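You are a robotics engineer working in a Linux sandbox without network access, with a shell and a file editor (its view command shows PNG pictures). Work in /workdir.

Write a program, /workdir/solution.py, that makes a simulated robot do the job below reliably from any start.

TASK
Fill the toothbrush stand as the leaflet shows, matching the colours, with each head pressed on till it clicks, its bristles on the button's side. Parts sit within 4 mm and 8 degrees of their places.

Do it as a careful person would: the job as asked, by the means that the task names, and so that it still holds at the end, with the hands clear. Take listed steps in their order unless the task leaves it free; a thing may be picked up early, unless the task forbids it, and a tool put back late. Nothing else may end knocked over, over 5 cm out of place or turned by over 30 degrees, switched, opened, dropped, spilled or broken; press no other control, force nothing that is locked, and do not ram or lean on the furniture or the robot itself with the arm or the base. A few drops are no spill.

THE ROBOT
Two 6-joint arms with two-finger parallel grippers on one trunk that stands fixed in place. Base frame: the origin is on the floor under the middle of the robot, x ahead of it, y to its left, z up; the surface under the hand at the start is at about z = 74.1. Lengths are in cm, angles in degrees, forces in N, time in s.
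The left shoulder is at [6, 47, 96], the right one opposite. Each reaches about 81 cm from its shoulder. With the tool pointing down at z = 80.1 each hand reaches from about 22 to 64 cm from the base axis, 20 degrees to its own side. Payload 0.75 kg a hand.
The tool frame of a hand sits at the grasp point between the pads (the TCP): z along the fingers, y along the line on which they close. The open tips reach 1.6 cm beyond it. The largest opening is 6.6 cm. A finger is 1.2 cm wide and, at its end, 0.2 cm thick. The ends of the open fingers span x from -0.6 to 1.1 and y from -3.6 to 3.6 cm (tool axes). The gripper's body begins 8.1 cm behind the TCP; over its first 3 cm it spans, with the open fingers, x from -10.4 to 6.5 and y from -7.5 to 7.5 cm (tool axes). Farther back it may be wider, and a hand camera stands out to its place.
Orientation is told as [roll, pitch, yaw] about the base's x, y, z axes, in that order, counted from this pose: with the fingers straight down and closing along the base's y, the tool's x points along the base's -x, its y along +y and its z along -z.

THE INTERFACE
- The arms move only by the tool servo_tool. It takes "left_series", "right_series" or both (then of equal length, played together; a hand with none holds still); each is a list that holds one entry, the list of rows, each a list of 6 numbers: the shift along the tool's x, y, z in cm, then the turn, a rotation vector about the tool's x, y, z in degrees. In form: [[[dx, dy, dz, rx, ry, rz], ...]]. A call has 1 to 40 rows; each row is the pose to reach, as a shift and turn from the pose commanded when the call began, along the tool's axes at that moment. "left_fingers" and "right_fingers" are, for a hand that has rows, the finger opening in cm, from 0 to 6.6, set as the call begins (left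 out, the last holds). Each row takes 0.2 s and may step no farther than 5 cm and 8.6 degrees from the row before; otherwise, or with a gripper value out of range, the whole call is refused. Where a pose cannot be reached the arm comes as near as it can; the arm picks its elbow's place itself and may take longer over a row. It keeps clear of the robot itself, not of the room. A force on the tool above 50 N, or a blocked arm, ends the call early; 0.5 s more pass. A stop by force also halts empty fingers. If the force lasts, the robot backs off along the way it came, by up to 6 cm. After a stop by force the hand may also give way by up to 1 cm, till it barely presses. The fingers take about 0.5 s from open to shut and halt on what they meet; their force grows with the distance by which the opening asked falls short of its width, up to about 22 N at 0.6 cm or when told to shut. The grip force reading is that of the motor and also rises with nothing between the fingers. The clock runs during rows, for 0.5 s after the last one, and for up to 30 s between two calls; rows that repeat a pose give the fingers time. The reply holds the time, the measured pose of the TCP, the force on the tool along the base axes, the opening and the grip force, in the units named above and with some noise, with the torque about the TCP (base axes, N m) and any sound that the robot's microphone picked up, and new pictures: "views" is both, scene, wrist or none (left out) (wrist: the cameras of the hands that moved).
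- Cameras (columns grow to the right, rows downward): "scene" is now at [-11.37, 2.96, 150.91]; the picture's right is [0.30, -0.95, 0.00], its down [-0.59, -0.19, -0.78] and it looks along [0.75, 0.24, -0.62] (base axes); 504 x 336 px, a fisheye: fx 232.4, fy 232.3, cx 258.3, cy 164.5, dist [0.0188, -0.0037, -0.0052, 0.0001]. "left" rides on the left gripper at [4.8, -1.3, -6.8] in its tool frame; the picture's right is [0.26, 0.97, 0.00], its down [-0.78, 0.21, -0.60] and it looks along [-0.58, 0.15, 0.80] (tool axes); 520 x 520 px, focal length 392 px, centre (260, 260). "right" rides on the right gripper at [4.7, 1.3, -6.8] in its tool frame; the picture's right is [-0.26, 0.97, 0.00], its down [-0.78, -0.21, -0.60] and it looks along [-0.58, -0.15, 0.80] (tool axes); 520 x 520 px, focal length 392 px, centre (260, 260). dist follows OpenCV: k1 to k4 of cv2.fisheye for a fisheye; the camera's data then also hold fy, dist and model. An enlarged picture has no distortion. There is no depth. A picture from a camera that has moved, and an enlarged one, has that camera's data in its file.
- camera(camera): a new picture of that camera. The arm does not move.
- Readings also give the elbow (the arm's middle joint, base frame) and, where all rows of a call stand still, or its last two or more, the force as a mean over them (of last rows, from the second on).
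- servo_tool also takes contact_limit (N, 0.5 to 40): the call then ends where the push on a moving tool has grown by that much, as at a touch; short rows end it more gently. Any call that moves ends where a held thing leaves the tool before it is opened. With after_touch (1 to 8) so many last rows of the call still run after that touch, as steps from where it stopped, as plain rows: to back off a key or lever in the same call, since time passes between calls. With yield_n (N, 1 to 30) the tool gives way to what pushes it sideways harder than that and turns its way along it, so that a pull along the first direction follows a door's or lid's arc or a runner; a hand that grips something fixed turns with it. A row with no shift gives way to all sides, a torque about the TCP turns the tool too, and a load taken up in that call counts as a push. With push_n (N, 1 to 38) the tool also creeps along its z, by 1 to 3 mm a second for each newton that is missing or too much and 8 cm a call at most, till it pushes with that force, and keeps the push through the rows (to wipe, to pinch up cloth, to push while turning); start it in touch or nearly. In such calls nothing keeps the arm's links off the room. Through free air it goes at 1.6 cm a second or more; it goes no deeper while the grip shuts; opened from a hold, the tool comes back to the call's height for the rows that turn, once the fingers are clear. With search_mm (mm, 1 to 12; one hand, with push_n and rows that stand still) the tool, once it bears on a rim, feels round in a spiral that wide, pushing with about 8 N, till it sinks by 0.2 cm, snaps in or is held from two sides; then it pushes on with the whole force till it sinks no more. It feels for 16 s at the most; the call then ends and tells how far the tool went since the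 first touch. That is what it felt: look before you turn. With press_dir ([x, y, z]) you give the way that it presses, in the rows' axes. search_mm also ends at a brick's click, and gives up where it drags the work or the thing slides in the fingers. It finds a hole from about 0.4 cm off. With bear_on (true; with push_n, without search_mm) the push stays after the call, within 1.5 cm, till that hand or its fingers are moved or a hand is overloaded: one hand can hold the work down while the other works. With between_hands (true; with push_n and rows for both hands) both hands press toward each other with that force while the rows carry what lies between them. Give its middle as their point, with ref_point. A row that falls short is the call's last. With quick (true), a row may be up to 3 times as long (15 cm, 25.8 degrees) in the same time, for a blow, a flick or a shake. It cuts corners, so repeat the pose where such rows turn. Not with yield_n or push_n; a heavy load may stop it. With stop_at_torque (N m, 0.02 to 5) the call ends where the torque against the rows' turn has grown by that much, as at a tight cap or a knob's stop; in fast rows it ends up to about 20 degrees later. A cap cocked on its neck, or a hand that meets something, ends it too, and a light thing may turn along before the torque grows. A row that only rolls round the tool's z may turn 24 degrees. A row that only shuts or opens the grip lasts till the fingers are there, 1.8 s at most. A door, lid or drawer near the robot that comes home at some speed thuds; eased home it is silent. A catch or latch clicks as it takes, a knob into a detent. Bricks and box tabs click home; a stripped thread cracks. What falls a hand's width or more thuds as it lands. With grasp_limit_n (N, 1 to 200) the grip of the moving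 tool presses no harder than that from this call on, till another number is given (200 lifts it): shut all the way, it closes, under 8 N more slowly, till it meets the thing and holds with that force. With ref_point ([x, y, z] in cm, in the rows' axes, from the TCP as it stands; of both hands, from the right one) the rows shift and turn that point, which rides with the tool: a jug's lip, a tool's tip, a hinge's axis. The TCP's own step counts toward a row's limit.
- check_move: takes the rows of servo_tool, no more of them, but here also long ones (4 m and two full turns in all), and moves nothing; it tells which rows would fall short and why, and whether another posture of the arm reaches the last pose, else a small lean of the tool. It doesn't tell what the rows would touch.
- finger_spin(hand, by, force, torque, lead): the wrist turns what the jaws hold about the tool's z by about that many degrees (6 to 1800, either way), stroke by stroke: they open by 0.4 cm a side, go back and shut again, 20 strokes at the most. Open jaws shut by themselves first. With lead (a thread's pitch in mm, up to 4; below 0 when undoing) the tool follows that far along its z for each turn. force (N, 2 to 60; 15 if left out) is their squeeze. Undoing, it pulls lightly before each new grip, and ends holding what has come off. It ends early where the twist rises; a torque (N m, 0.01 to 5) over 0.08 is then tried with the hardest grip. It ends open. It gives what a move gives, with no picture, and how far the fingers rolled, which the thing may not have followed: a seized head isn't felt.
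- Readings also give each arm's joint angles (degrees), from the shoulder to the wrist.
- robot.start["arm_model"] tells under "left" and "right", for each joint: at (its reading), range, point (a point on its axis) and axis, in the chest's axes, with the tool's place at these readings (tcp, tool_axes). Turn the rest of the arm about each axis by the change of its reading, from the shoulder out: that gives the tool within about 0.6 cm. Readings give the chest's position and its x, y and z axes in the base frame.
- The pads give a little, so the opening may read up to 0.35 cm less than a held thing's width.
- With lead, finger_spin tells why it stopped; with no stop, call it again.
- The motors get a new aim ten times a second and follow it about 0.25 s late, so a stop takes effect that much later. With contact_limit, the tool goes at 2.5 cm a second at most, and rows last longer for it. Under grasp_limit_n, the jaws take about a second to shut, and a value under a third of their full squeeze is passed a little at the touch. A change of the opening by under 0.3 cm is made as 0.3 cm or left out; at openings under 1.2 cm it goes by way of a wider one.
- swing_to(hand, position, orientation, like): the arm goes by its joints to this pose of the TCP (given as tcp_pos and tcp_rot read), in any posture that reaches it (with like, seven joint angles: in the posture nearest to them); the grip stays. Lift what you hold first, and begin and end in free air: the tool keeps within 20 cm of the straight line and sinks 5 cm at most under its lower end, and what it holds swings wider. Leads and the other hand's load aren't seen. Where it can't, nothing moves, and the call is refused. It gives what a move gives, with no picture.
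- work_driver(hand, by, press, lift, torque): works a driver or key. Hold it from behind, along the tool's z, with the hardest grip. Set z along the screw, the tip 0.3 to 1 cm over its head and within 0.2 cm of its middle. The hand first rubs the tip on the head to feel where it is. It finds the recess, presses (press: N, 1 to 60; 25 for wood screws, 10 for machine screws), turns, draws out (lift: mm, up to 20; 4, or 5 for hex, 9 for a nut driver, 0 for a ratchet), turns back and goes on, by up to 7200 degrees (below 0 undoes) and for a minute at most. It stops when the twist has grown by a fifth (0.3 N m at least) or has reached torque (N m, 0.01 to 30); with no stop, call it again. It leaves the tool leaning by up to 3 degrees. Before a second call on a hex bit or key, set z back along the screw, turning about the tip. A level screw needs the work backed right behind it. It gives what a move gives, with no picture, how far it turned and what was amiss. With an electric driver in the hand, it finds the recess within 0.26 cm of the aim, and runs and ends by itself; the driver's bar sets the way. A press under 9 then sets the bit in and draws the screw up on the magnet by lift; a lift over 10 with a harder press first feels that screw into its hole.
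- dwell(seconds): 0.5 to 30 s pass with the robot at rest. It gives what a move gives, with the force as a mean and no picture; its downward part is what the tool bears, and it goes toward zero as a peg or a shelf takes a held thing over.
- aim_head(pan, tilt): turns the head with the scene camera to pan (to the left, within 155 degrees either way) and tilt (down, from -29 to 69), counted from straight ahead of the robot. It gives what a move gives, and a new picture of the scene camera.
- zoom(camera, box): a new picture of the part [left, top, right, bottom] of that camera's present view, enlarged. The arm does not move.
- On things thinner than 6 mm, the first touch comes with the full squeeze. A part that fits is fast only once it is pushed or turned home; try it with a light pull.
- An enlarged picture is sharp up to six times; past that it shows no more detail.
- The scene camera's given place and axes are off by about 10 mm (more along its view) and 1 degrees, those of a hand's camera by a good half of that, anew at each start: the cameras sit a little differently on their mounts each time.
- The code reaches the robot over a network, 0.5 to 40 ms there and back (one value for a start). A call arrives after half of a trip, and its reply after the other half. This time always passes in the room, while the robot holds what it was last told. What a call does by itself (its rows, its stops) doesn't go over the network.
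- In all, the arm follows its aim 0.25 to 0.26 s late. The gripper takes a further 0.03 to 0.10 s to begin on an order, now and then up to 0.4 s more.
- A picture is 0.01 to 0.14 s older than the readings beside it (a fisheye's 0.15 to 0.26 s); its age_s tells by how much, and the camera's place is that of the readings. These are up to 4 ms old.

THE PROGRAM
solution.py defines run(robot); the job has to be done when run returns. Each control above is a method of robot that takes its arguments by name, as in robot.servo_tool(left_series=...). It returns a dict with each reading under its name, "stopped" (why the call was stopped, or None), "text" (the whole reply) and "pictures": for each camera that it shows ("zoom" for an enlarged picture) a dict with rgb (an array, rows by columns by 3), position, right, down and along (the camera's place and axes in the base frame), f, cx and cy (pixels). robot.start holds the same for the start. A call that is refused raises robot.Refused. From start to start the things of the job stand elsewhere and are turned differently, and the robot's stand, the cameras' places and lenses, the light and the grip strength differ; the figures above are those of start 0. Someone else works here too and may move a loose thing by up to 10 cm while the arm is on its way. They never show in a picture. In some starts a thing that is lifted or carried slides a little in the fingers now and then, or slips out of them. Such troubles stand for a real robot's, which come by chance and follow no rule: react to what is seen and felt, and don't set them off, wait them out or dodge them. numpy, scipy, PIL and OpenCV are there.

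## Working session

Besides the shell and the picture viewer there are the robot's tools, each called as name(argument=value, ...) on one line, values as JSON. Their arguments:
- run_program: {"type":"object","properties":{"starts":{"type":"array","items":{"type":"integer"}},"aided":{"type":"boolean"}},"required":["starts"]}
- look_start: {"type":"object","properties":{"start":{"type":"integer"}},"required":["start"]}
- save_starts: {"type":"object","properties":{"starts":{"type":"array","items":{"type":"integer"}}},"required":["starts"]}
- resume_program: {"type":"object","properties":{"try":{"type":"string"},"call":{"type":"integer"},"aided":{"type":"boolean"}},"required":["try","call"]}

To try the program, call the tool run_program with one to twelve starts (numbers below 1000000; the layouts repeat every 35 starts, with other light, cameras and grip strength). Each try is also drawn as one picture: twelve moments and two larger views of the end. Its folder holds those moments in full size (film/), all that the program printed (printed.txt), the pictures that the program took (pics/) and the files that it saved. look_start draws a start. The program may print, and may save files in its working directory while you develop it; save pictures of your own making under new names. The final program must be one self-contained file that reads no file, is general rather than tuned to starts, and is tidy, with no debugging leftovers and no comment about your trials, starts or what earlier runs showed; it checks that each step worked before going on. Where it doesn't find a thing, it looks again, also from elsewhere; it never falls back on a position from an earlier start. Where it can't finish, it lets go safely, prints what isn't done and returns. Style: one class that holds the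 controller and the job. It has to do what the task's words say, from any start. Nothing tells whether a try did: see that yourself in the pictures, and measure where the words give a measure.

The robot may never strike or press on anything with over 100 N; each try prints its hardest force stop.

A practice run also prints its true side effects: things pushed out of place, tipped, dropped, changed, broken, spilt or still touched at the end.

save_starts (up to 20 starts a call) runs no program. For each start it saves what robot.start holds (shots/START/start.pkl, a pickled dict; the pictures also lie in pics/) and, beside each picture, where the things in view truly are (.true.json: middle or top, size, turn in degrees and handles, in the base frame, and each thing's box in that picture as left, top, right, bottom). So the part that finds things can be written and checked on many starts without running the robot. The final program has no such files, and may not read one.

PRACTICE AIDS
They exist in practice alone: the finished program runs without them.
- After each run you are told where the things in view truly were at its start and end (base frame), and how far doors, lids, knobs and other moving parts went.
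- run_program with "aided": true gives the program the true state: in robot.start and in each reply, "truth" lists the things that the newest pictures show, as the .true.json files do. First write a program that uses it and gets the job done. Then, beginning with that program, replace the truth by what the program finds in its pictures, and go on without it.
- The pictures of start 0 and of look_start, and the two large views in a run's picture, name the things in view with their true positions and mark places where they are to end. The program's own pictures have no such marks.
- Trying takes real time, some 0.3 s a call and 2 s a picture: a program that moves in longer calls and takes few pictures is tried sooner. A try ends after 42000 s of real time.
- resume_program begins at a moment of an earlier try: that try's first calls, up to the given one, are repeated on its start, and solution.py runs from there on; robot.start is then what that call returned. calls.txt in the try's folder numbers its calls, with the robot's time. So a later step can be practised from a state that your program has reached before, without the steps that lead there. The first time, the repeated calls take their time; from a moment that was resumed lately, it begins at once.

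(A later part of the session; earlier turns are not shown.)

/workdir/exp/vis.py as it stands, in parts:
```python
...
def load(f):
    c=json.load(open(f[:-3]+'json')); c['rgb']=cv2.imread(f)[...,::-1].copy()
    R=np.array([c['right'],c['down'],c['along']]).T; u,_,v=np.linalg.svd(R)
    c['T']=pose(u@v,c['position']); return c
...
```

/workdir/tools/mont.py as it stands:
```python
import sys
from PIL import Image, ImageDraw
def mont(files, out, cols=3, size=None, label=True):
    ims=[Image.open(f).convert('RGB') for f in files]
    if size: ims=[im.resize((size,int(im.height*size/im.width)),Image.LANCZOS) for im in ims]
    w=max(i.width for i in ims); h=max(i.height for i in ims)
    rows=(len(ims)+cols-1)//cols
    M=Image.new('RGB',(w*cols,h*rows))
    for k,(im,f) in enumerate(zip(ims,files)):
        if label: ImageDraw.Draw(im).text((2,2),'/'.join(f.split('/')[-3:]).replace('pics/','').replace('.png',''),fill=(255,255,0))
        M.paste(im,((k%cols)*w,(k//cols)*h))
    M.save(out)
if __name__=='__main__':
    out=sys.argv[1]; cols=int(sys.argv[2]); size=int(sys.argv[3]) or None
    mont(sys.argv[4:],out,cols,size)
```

View /tmp/m.png

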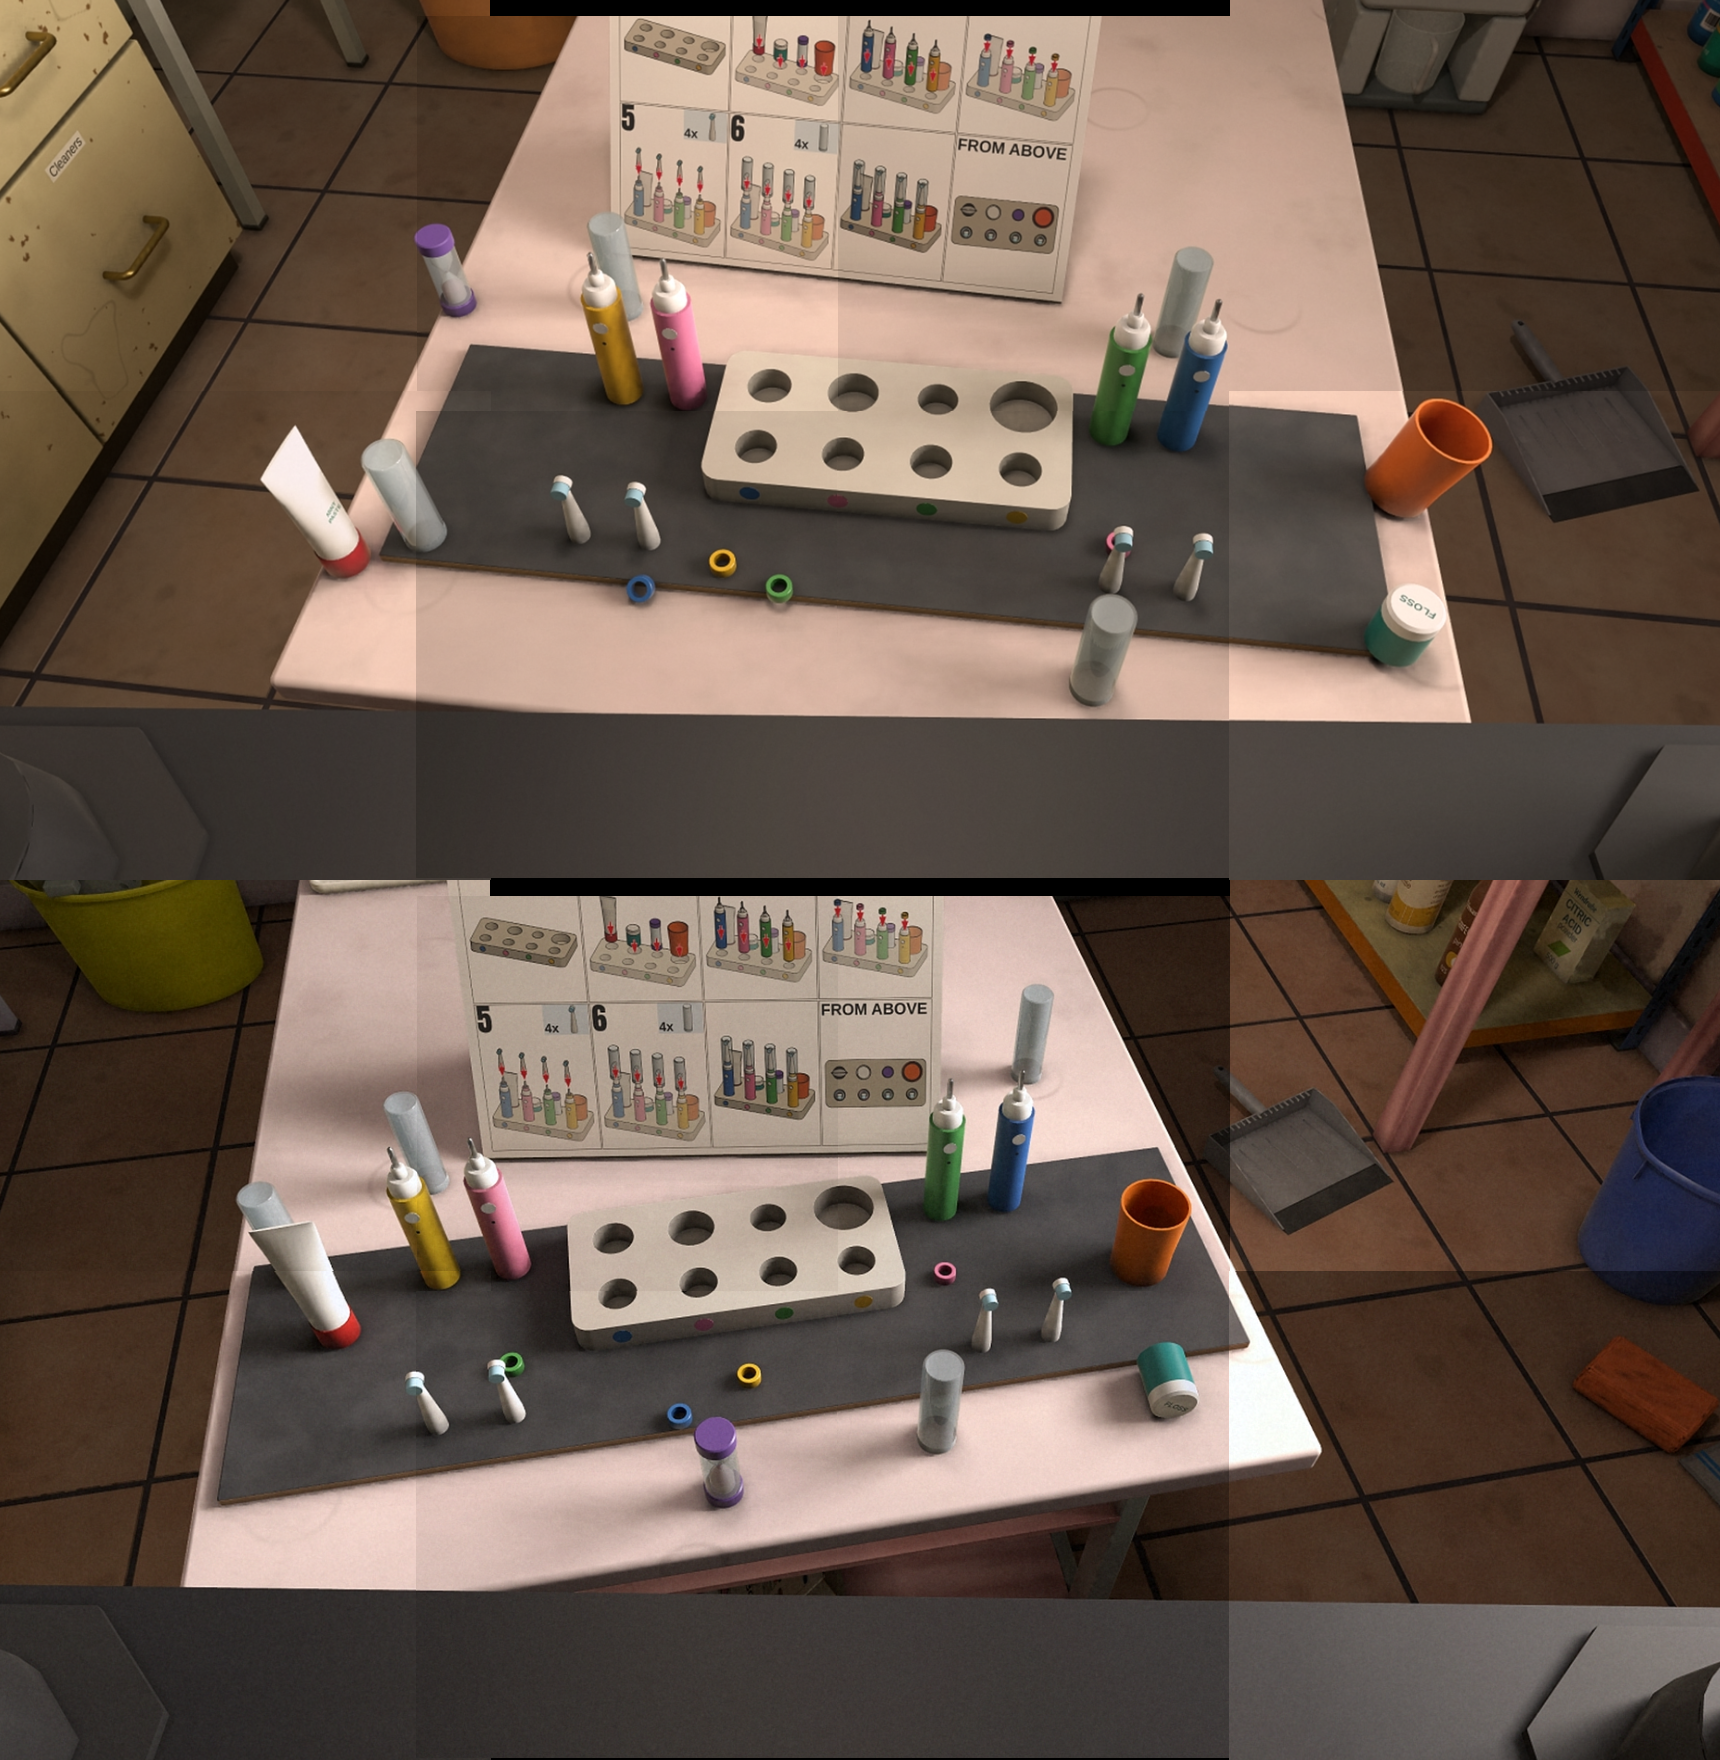

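```bash
cd /workdir && python3 tools/mont.py /tmp/a.png 5 340 runs/011_start0/pics/{017_left,018_zoom,019_zoom,027_zoom,036_zoom,044_zoom,045_zoom,062_zoom,070_zoom,071_zoom,086_left,092_right,093_zoom,112_left,118_zoom}.png; cat exp/cal3.py exp/cal2.py | head -120; cat tools/stats.py; python3 -c "
import json;print(json.dumps(json.load(open('shots/0/pics/000_scene.true.json')))[:1500])"
```

```text
import sys; sys.path.insert(0,'exp')
from vis import *
H=HOLES.copy(); H[4:,0]=3.027; H[:,2]=[1.585]*4+[1.739,1.986,1.574,2.604]
def frames(h,q):
    q=np.radians(q); s=SG[h]; p0=np.array([6,-47*s,96.])
    R1=Rz(s*q[0]); R2=R1@Ry(q[1]); p2=p0+R2@[5.955,0,30]; R3=R2@Ry(q[2]); p4=p2+R3@[0,0,LF]; R4=R3@Rz(s*q[3]); R5=R4@Ry(q[4]); R6=R5@Rz(s*q[5])
    pts=[p0,p0,p2,p4,p4,p4]; ax=[s*R1[:,2],R1[:,1],R2[:,1],s*R3[:,2],R4[:,1],s*R5[:,2]]
    m=[(1,.79,p0+R2@[2,0,22.6]),(2,.32,p2+R3@[0,0,10.6]),(3,.41,p2+R3@[0,0,25]),(4,.115,p4+R5@[0,0,4.7]),(5,.6,p4+R6@[-1,0,10])]
    tau=np.array([sum(np.cross((c-pts[j])/100,[0,0,-9.81*k])@ax[j] for l,k,c in m if l>=j) for j in range(6)])
    return tau
def prep(d):
    S,sc,obs=pickle.load(open(d+'/obs.pkl','rb')); L=pickle.load(open(d+'/log.pkl','rb'))
    cm=[L[i-2][2]['cmd'] for i,l in enumerate(L) if l[0]=='camera']; fs=[f for f in sorted(glob.glob(d+'/pics/*t.png')) if '/000_' not in f]
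    for o in obs:
        P=rims(np.eye(4),1,H=H)[o['ok']]; C=np.linalg.inv(S)@o['T']; C[:3,3]/=sc
        f=lambda y:((pr(o['c'],P,C@ex(y))-o['uv'][o['ok']])*o['n'][o['ok']]).sum(1)-.4
        r=least_squares(f,np.zeros(6),loss='cauchy',f_scale=.3); o['C']=C@ex(r.x); o['W']=np.linalg.cholesky(np.linalg.inv(np.linalg.inv(r.jac.T@r.jac)*.2**2+np.diag([.02]*3+[.05]*3)**2)).T
        if o['h']!='scene': o['tau']=frames(o['h'],o['q']); o['lag']=ik(o['h'],cm[fs.index(o['f'])],o['q'])-o['q']
    return S,sc,obs[1:]
def fit(S,sc,obs,use):
    M={h:np.linalg.inv(o['Tt'])@o['c']['T'] for o in obs for h in [o['h']]}
    def res(x,raw=False):
        S1=S@ex(x[:6]); s1=sc*(1+x[6]/100); out=[]
        for o in obs:
            p=x[7:].reshape(2,-1,6)[int(o['h']=='right')]; q=ik(o['h'],o['c']['T']@np.linalg.inv(M[o['h']]),o['q'])
            T=fk(o['h'],q+p[0]+p[1]*o['tau']+p[3]*np.tanh(o['tau']/.05)+p[5]*np.sign(o['lag']))@M[o['h']]@ex(p[2]); B=pose(np.eye(3),[6,-47*SG[o['h']],96]); T=B@ex(p[4])@np.linalg.inv(B)@T
            C=np.linalg.inv(S1)@T; C[:3,3]/=s1; e=lg(np.linalg.inv(o['C'])@C); out.append(e if raw else o['W']@e)
        if raw: return np.array(out)
        sg=np.r_[5,5,5,1e-3,1e-3,5,5,np.tile(np.repeat([s if u else 1e-4 for s,u in zip((5,2,1,1,1,.5),use)],6),2)]
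        return np.r_[np.concatenate(out),x/sg]
    r=least_squares(res,np.zeros(7+72),max_nfev=8); x=r.x
    print(use,'chi',np.sqrt((r.fun[:6*len(obs)]**2).mean()).round(2),res(x,True).std(0),'stand',x[:7])
    for n,a,b,u in zip(('off','sag','mount','back','base','dir'),*x[7:].reshape(2,-1,6),use):
        if u: print('   ',n,a,b)
    return res(x,True)
if __name__=='__main__':
  for d in sys.argv[1:]:
    a=prep(d)
    for use in ((1,0,1,0,0,0),(1,1,1,0,0,0),(1,1,1,1,0,1),(1,1,1,1,1,1)): fit(*a,use)
import sys; sys.path.insert(0,'exp')
from vis import *
from scipy.sparse import lil_matrix
# free per-picture poses, common geometry + intrinsics
for d in sys.argv[1:]:
    S,sc,obs=pickle.load(open(d+'/obs.pkl','rb'))
    def geo(x):
        H=HOLES.copy(); H[:,2]+=x[:8]; H[4:,0]+=x[8:12]; H[4:,1]+=x[12:16]; return H
    def one(o,g,y):
        P=rims(S,sc,H=geo(g))[o['ok']]; T=o['T']@ex(y); c=o['c']; dd=(P-T[:3,3])@T[:3,:3]; u=dd[:,:2]/dd[:,2:]
        k={'left':g[16:20],'right':g[20:24],'scene':np.zeros(4)}[o['h']]
        u=u*(1+k[0]/100+k[1]/100*(u**2).sum(1)[:,None])*c['f']+[c['cx']-.5+k[2],c['cy']-.5+k[3]]
        return ((u-o['uv'][o['ok']])*o['n'][o['ok']]).sum(1)+g[24]
    G=25; g=np.zeros(G); Y=np.zeros((len(obs),6))
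    for it in range(6):
        A=np.zeros((G+6*len(obs),)*2); b=np.zeros(len(A)); R=[]
        for i,o in enumerate(obs):
            z=np.r_[g,Y[i]]; r=one(o,g,Y[i]); J=np.array([(one(o,(z+e)[:G],(z+e)[G:])-r)/1e-4 for e in np.eye(G+6)*1e-4]).T
            w=1/(1+(r/.4)**2); ix=np.r_[:G,G+6*i:G+6*i+6]; A[np.ix_(ix,ix)]+=J.T@(J*w[:,None]); b[ix]+=J.T@(r*w); R.append(r)
        s=-np.linalg.solve(A+1e-6*np.eye(len(A)),b); g+=s[:G]; Y+=s[G:].reshape(-1,6)
    print(np.concatenate(R).std(),np.median(np.abs(np.concatenate(R)))); print(geo(g).T.round(3).tolist()); print(g[16:], .2*np.sqrt(np.diag(np.linalg.inv(A+1e-6*np.eye(len(A)))))[16:G])
import json,glob,numpy as np
from collections import defaultdict
D=defaultdict(list)
for s in [i for i in range(20) if i!=17]:
    T=json.load(open(f'shots/{s}/pics/000_scene.true.json'))['things']
    for t in T: D[t['name']].append((s,t))
for n in ['mint toothpaste tube','dental floss dispenser','sand timer','tooth mug','pink toothbrush handle']:
    print(n)
    for s,t in D[n]: print('  ',s,*t['centre'],'|',*t['size'],'|',t['yaw'],t['tilt'],t['foot_top_z'])
for n in D:
    c=np.array([t['centre'] for s,t in D[n]]); print(n,len(c),c.min(0),c.max(0),set(tuple(t['size']) for s,t in D[n]),[(s,t['tilt'],t['centre']) for s,t in D[n] if t['tilt']>0])
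{"time_s": 0.0, "things": [{"name": "blue toothbrush handle", "centre": [44.9, -21.7, 82.4], "size": [2.9, 2.9, 14.9], "yaw": -96.0, "tilt": 0, "foot_top_z": [74.9, 89.9], "box": [363, 218, 381, 245]}, {"name": "brush head cover", "centre": [35.4, 33.7, 79.8], "size": [2.9, 2.8, 9.7], "yaw": 146.0, "tilt": 0, "foot_top_z": [74.9, 84.6], "box": [218, 210, 230, 232]}, {"name": "pink toothbrush handle", "centre": [48.6, 16.0, 82.4], "size": [2.9, 2.9, 14.9], "yaw": -96.0, "tilt": 0, "foot_top_z": [74.9, 89.9], "box": [275, 189, 284, 217]}, {"name": "pink marker ring", "centre": [34.8, -16.2, 75.4], "size": [1.8, 1.8, 0.9], "yaw": 46.0, "tilt": 0, "foot_top_z": [74.9, 75.8]}, {"name": "brush head cover", "centre": [55.3, -22.9, 78.9], "size": [2.9, 2.8, 9.7], "yaw": -6.0, "tilt": 0, "foot_top_z": [74.1, 83.8], "box": [367, 206, 380, 226]}, {"name": "green toothbrush handle", "centre": [45.4, -16.6, 82.4], "size": [2.9, 2.9, 14.9], "yaw": -96.0, "tilt": 0, "foot_top_z": [74.9, 89.9], "box": [351, 214, 368, 242]}, {"name": "brush head cover", "centre": [59.1, 22.6, 78.9], "size": [2.9, 2.8, 9.7], "yaw": -144.0, "tilt": 0, "foot_top_z": [74.1, 83.8], "box": [267, 177, 274, 198]}, {"name": "yellow toothbrush handle", "centre": [49.2, 21.1, 82.4], "size": [2.9, 2.9, 14.9], "yaw": -96.0, "tilt": 0, "foot_top_z": [74.9, 89.9], "box": [263, 185, 271, 214]}, {"name": "brush head cover", "centre": [24.4, -13.4, 78.9], "size": [2.9, 2.8, 9.7], "yaw": -162.0, "tilt": 0, "foot_top_z": [74.1, 
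```

View /tmp/a.png

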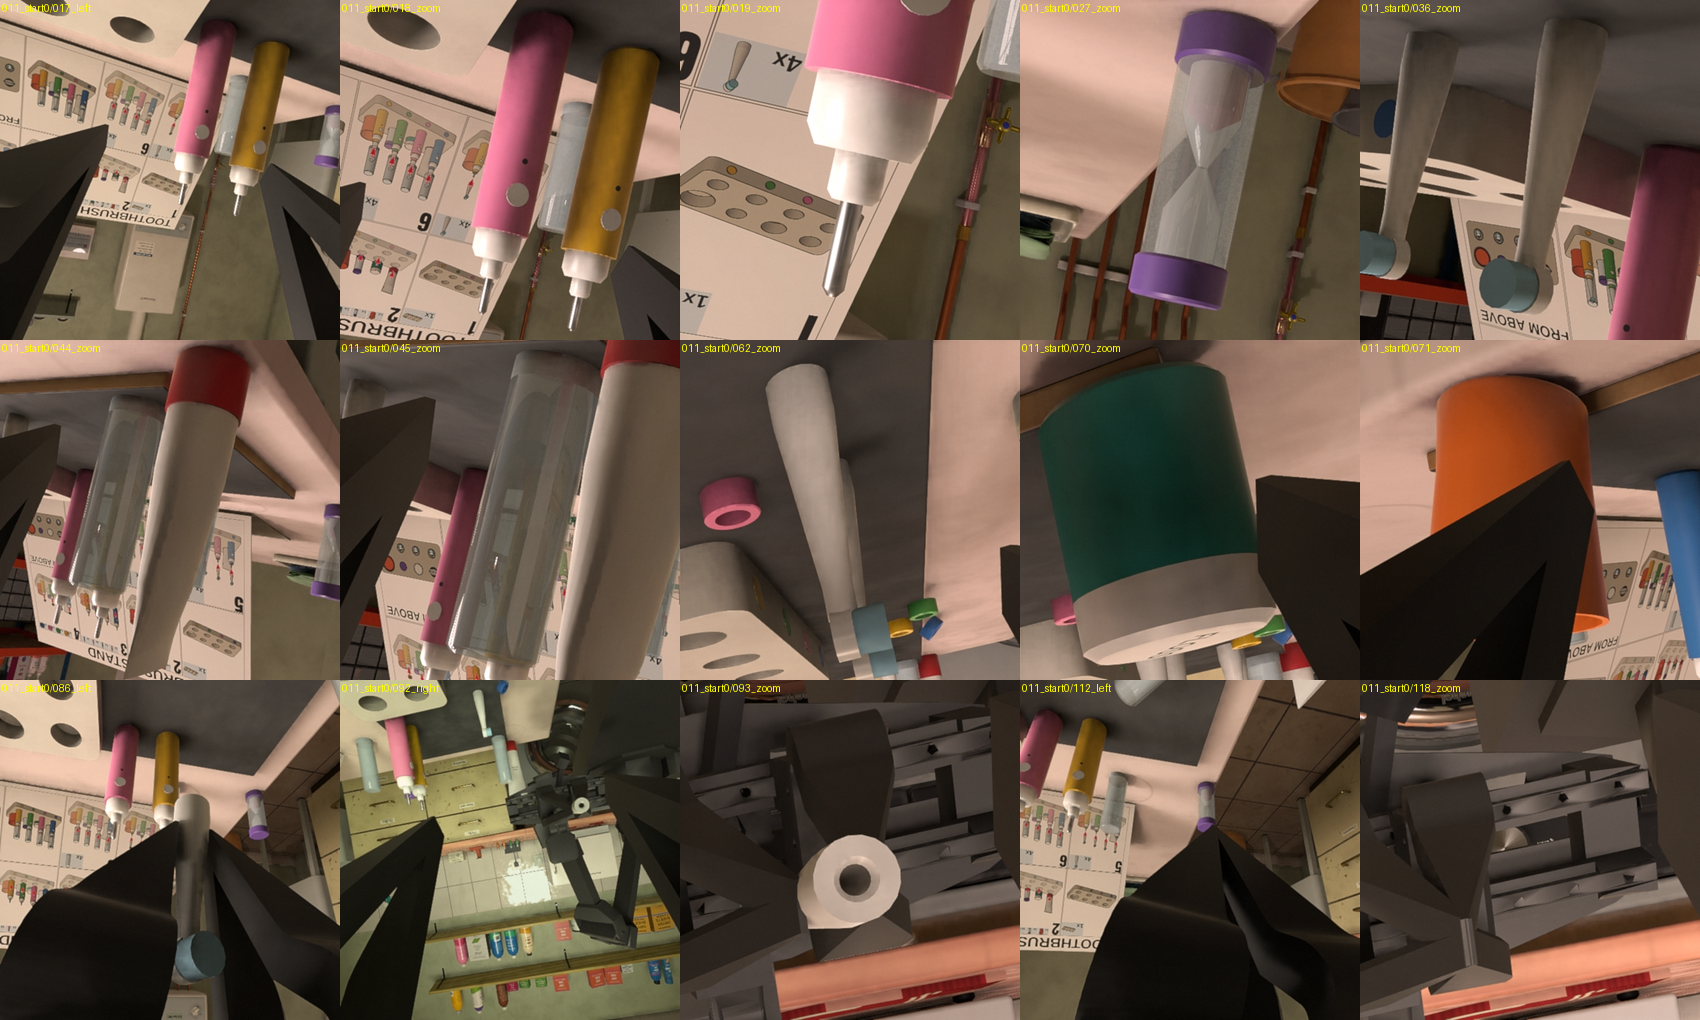

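```bash
cd /workdir && df -h . /tmp | cat; python3 -c "
import cv2,scipy,numpy,sys;print(cv2.__version__,scipy.__version__,numpy.__version__,sys.version,hasattr(cv2,'SIFT_create'))"; cat runs/005_start0/pics/006_scene.json; echo; cat runs/005_start0/pics/007_zoom.json; echo; cat runs/011_start0/pics/018_zoom.json; echo; grep zoom runs/005_start0/calls.txt | head -3; python3 -c "
import pickle
L=pickle.load(open('runs/005_start0/log.pkl','rb'))
print({k:(v if k not in('text','truth','arm_model') else '..') for k,v in L[2][2].items()}); print(L[6][2]['pictures']); print(L[7][2].keys(), L[7][2].get('truth')[:1])"; ls -la runs/005_start0/pics | head -5; which gcc cc g++
```

```text
Filesystem      Size  Used Avail Use% Mounted on
/dev/vda        252G  1.6G   80G   2% /
/dev/vda        252G  1.6G   80G   2% /
4.12.0 1.16.1 2.3.5 3.13.15 (main, Aug  5 2026, 12:25:43) [GCC 15.3.0] True
{"position": [-12.26, -0.01, 148.75], "right": [-0.0005, -1.0, 0.0], "down": [-0.7887, 0.0004, -0.6148], "along": [0.6148, -0.0003, -0.7887], "f": 232.4, "cx": 258.3, "cy": 164.5, "fy": 232.3, "dist": [0.0188, -0.0037, -0.0052, 0.0001], "model": "fisheye", "age_s": 0.217}
{"position": [-12.26, -0.01, 148.75], "right": [-0.0005, -1.0, 0.0], "down": [-0.7887, 0.0004, -0.6148], "along": [0.6148, -0.0003, -0.7887], "f": 1157.2, "cx": 860.1, "cy": 442.8, "age_s": 0.217}
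{"position": [29.38, 13.27, 87.65], "right": [-0.2542, 0.9369, -0.24], "down": [-0.0258, 0.2416, 0.9701], "along": [0.9668, 0.2528, -0.0372], "f": 636.2, "cx": 191.3, "cy": 392.3, "age_s": 0.033}
6 11.9 s zoom
7 12.0 s zoom
8 12.0 s zoom
{'stopped': None, 'text': '..', 'time_s': 4.6, 'left_tcp_pos': [28.07, 55.08, 113.37], 'left_tcp_rot': [-0.9, -4.7, 20.1], 'left_force': [1.7, 1.6, 1.3], 'left_wrist_torque': [-0.05, 0.0, -0.02], 'left_width': 6.59, 'left_gripper_force': 0.1, 'left_joint angles': [-20.9, -24.8, 0.0, 100.2, 0.9, 99.9, -0.7], 'left_elbow': [-0.72, 44.39, 125.69], 'right_tcp_pos': [34.8, -5.42, 100.86], 'right_tcp_rot': [-0.8, 0.6, 0.2], 'right_force': [-0.2, 1.7, 0.6], 'right_wrist_torque': [-0.14, 0.05, 0.03], 'right_width': 6.59, 'right_gripper_force': 0.1, 'right_joint angles': [55.3, 32.3, 0.0, 52.7, 0.1, 96.1, 55.0], 'right_elbow': [18.0, -29.69, 118.19], "left joints allow a turn about the tool's z of": [170.0, -170.0], 'chest position': [0.01, -0.01, 96.0], 'chest axes': [[1.0, 0.0, 0.0], [0.0, 1.0, 0.0], [0.0, 0.0, 1.0]], 'head pan, tilt': [17.7, 38.5], 'truth': '..', 'pictures': {}, 'cmd': array([[-9.36116807e-01, -3.42020143e-01,  8.18996083e-02,
         2.80241976e+01],
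       [-3.40718653e-01,  9.39692621e-01,  2.98090196e-02,
         5.50161524e+01],
       [-8.71557427e-02,  0.00000000e+00, -9.96194698e-01,
         1.13566527e+02],
       [ 0.00000000e+00,  0.00000000e+00,  0.00000000e+00,
         1.00000000e+00]])}
{'zoom': {'position': array([-1.2260e+01, -1.0000e-02,  1.4875e+02]), 'right': array([-5.e-04, -1.e+00,  0.e+00]), 'down': array([-7.887e-01,  4.000e-04, -6.148e-01]), 'along': array([ 6.148e-01, -3.000e-04, -7.887e-01]), 'f': 1157.2, 'cx': 860.1, 'cy': 442.8, 'age_s': 0.217}}
dict_keys(['stopped', 'text', '5.58 times; it has an f, cx and cy of its own', 'truth', 'pictures']) [{'name': 'blue toothbrush handle', 'centre': [44.9, -21.7, 82.4], 'size': [2.9, 2.9, 14.9], 'yaw': -96.0, 'tilt': 0, 'foot_top_z': [74.9, 89.9]}]
total 3464
drwxr-xr-x 2 agent agent   4096 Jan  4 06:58 .
drwxr-xr-x 4 agent agent   4096 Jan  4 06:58 ..
-rw-r--r-- 1 agent agent    195 Jan  1  1970 000_left.json
-rw-r--r-- 1 agent agent 334168 Jan  1  1970 000_left.pngwhich: no gcc in (/usr/local/sbin:/usr/local/bin:/usr/sbin:/usr/bin:/sbin:/bin)
which: no cc in (/usr/local/sbin:/usr/local/bin:/usr/sbin:/usr/bin:/sbin:/bin)
which: no g++ in (/usr/local/sbin:/usr/local/bin:/usr/sbin:/usr/bin:/sbin:/bin)
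```

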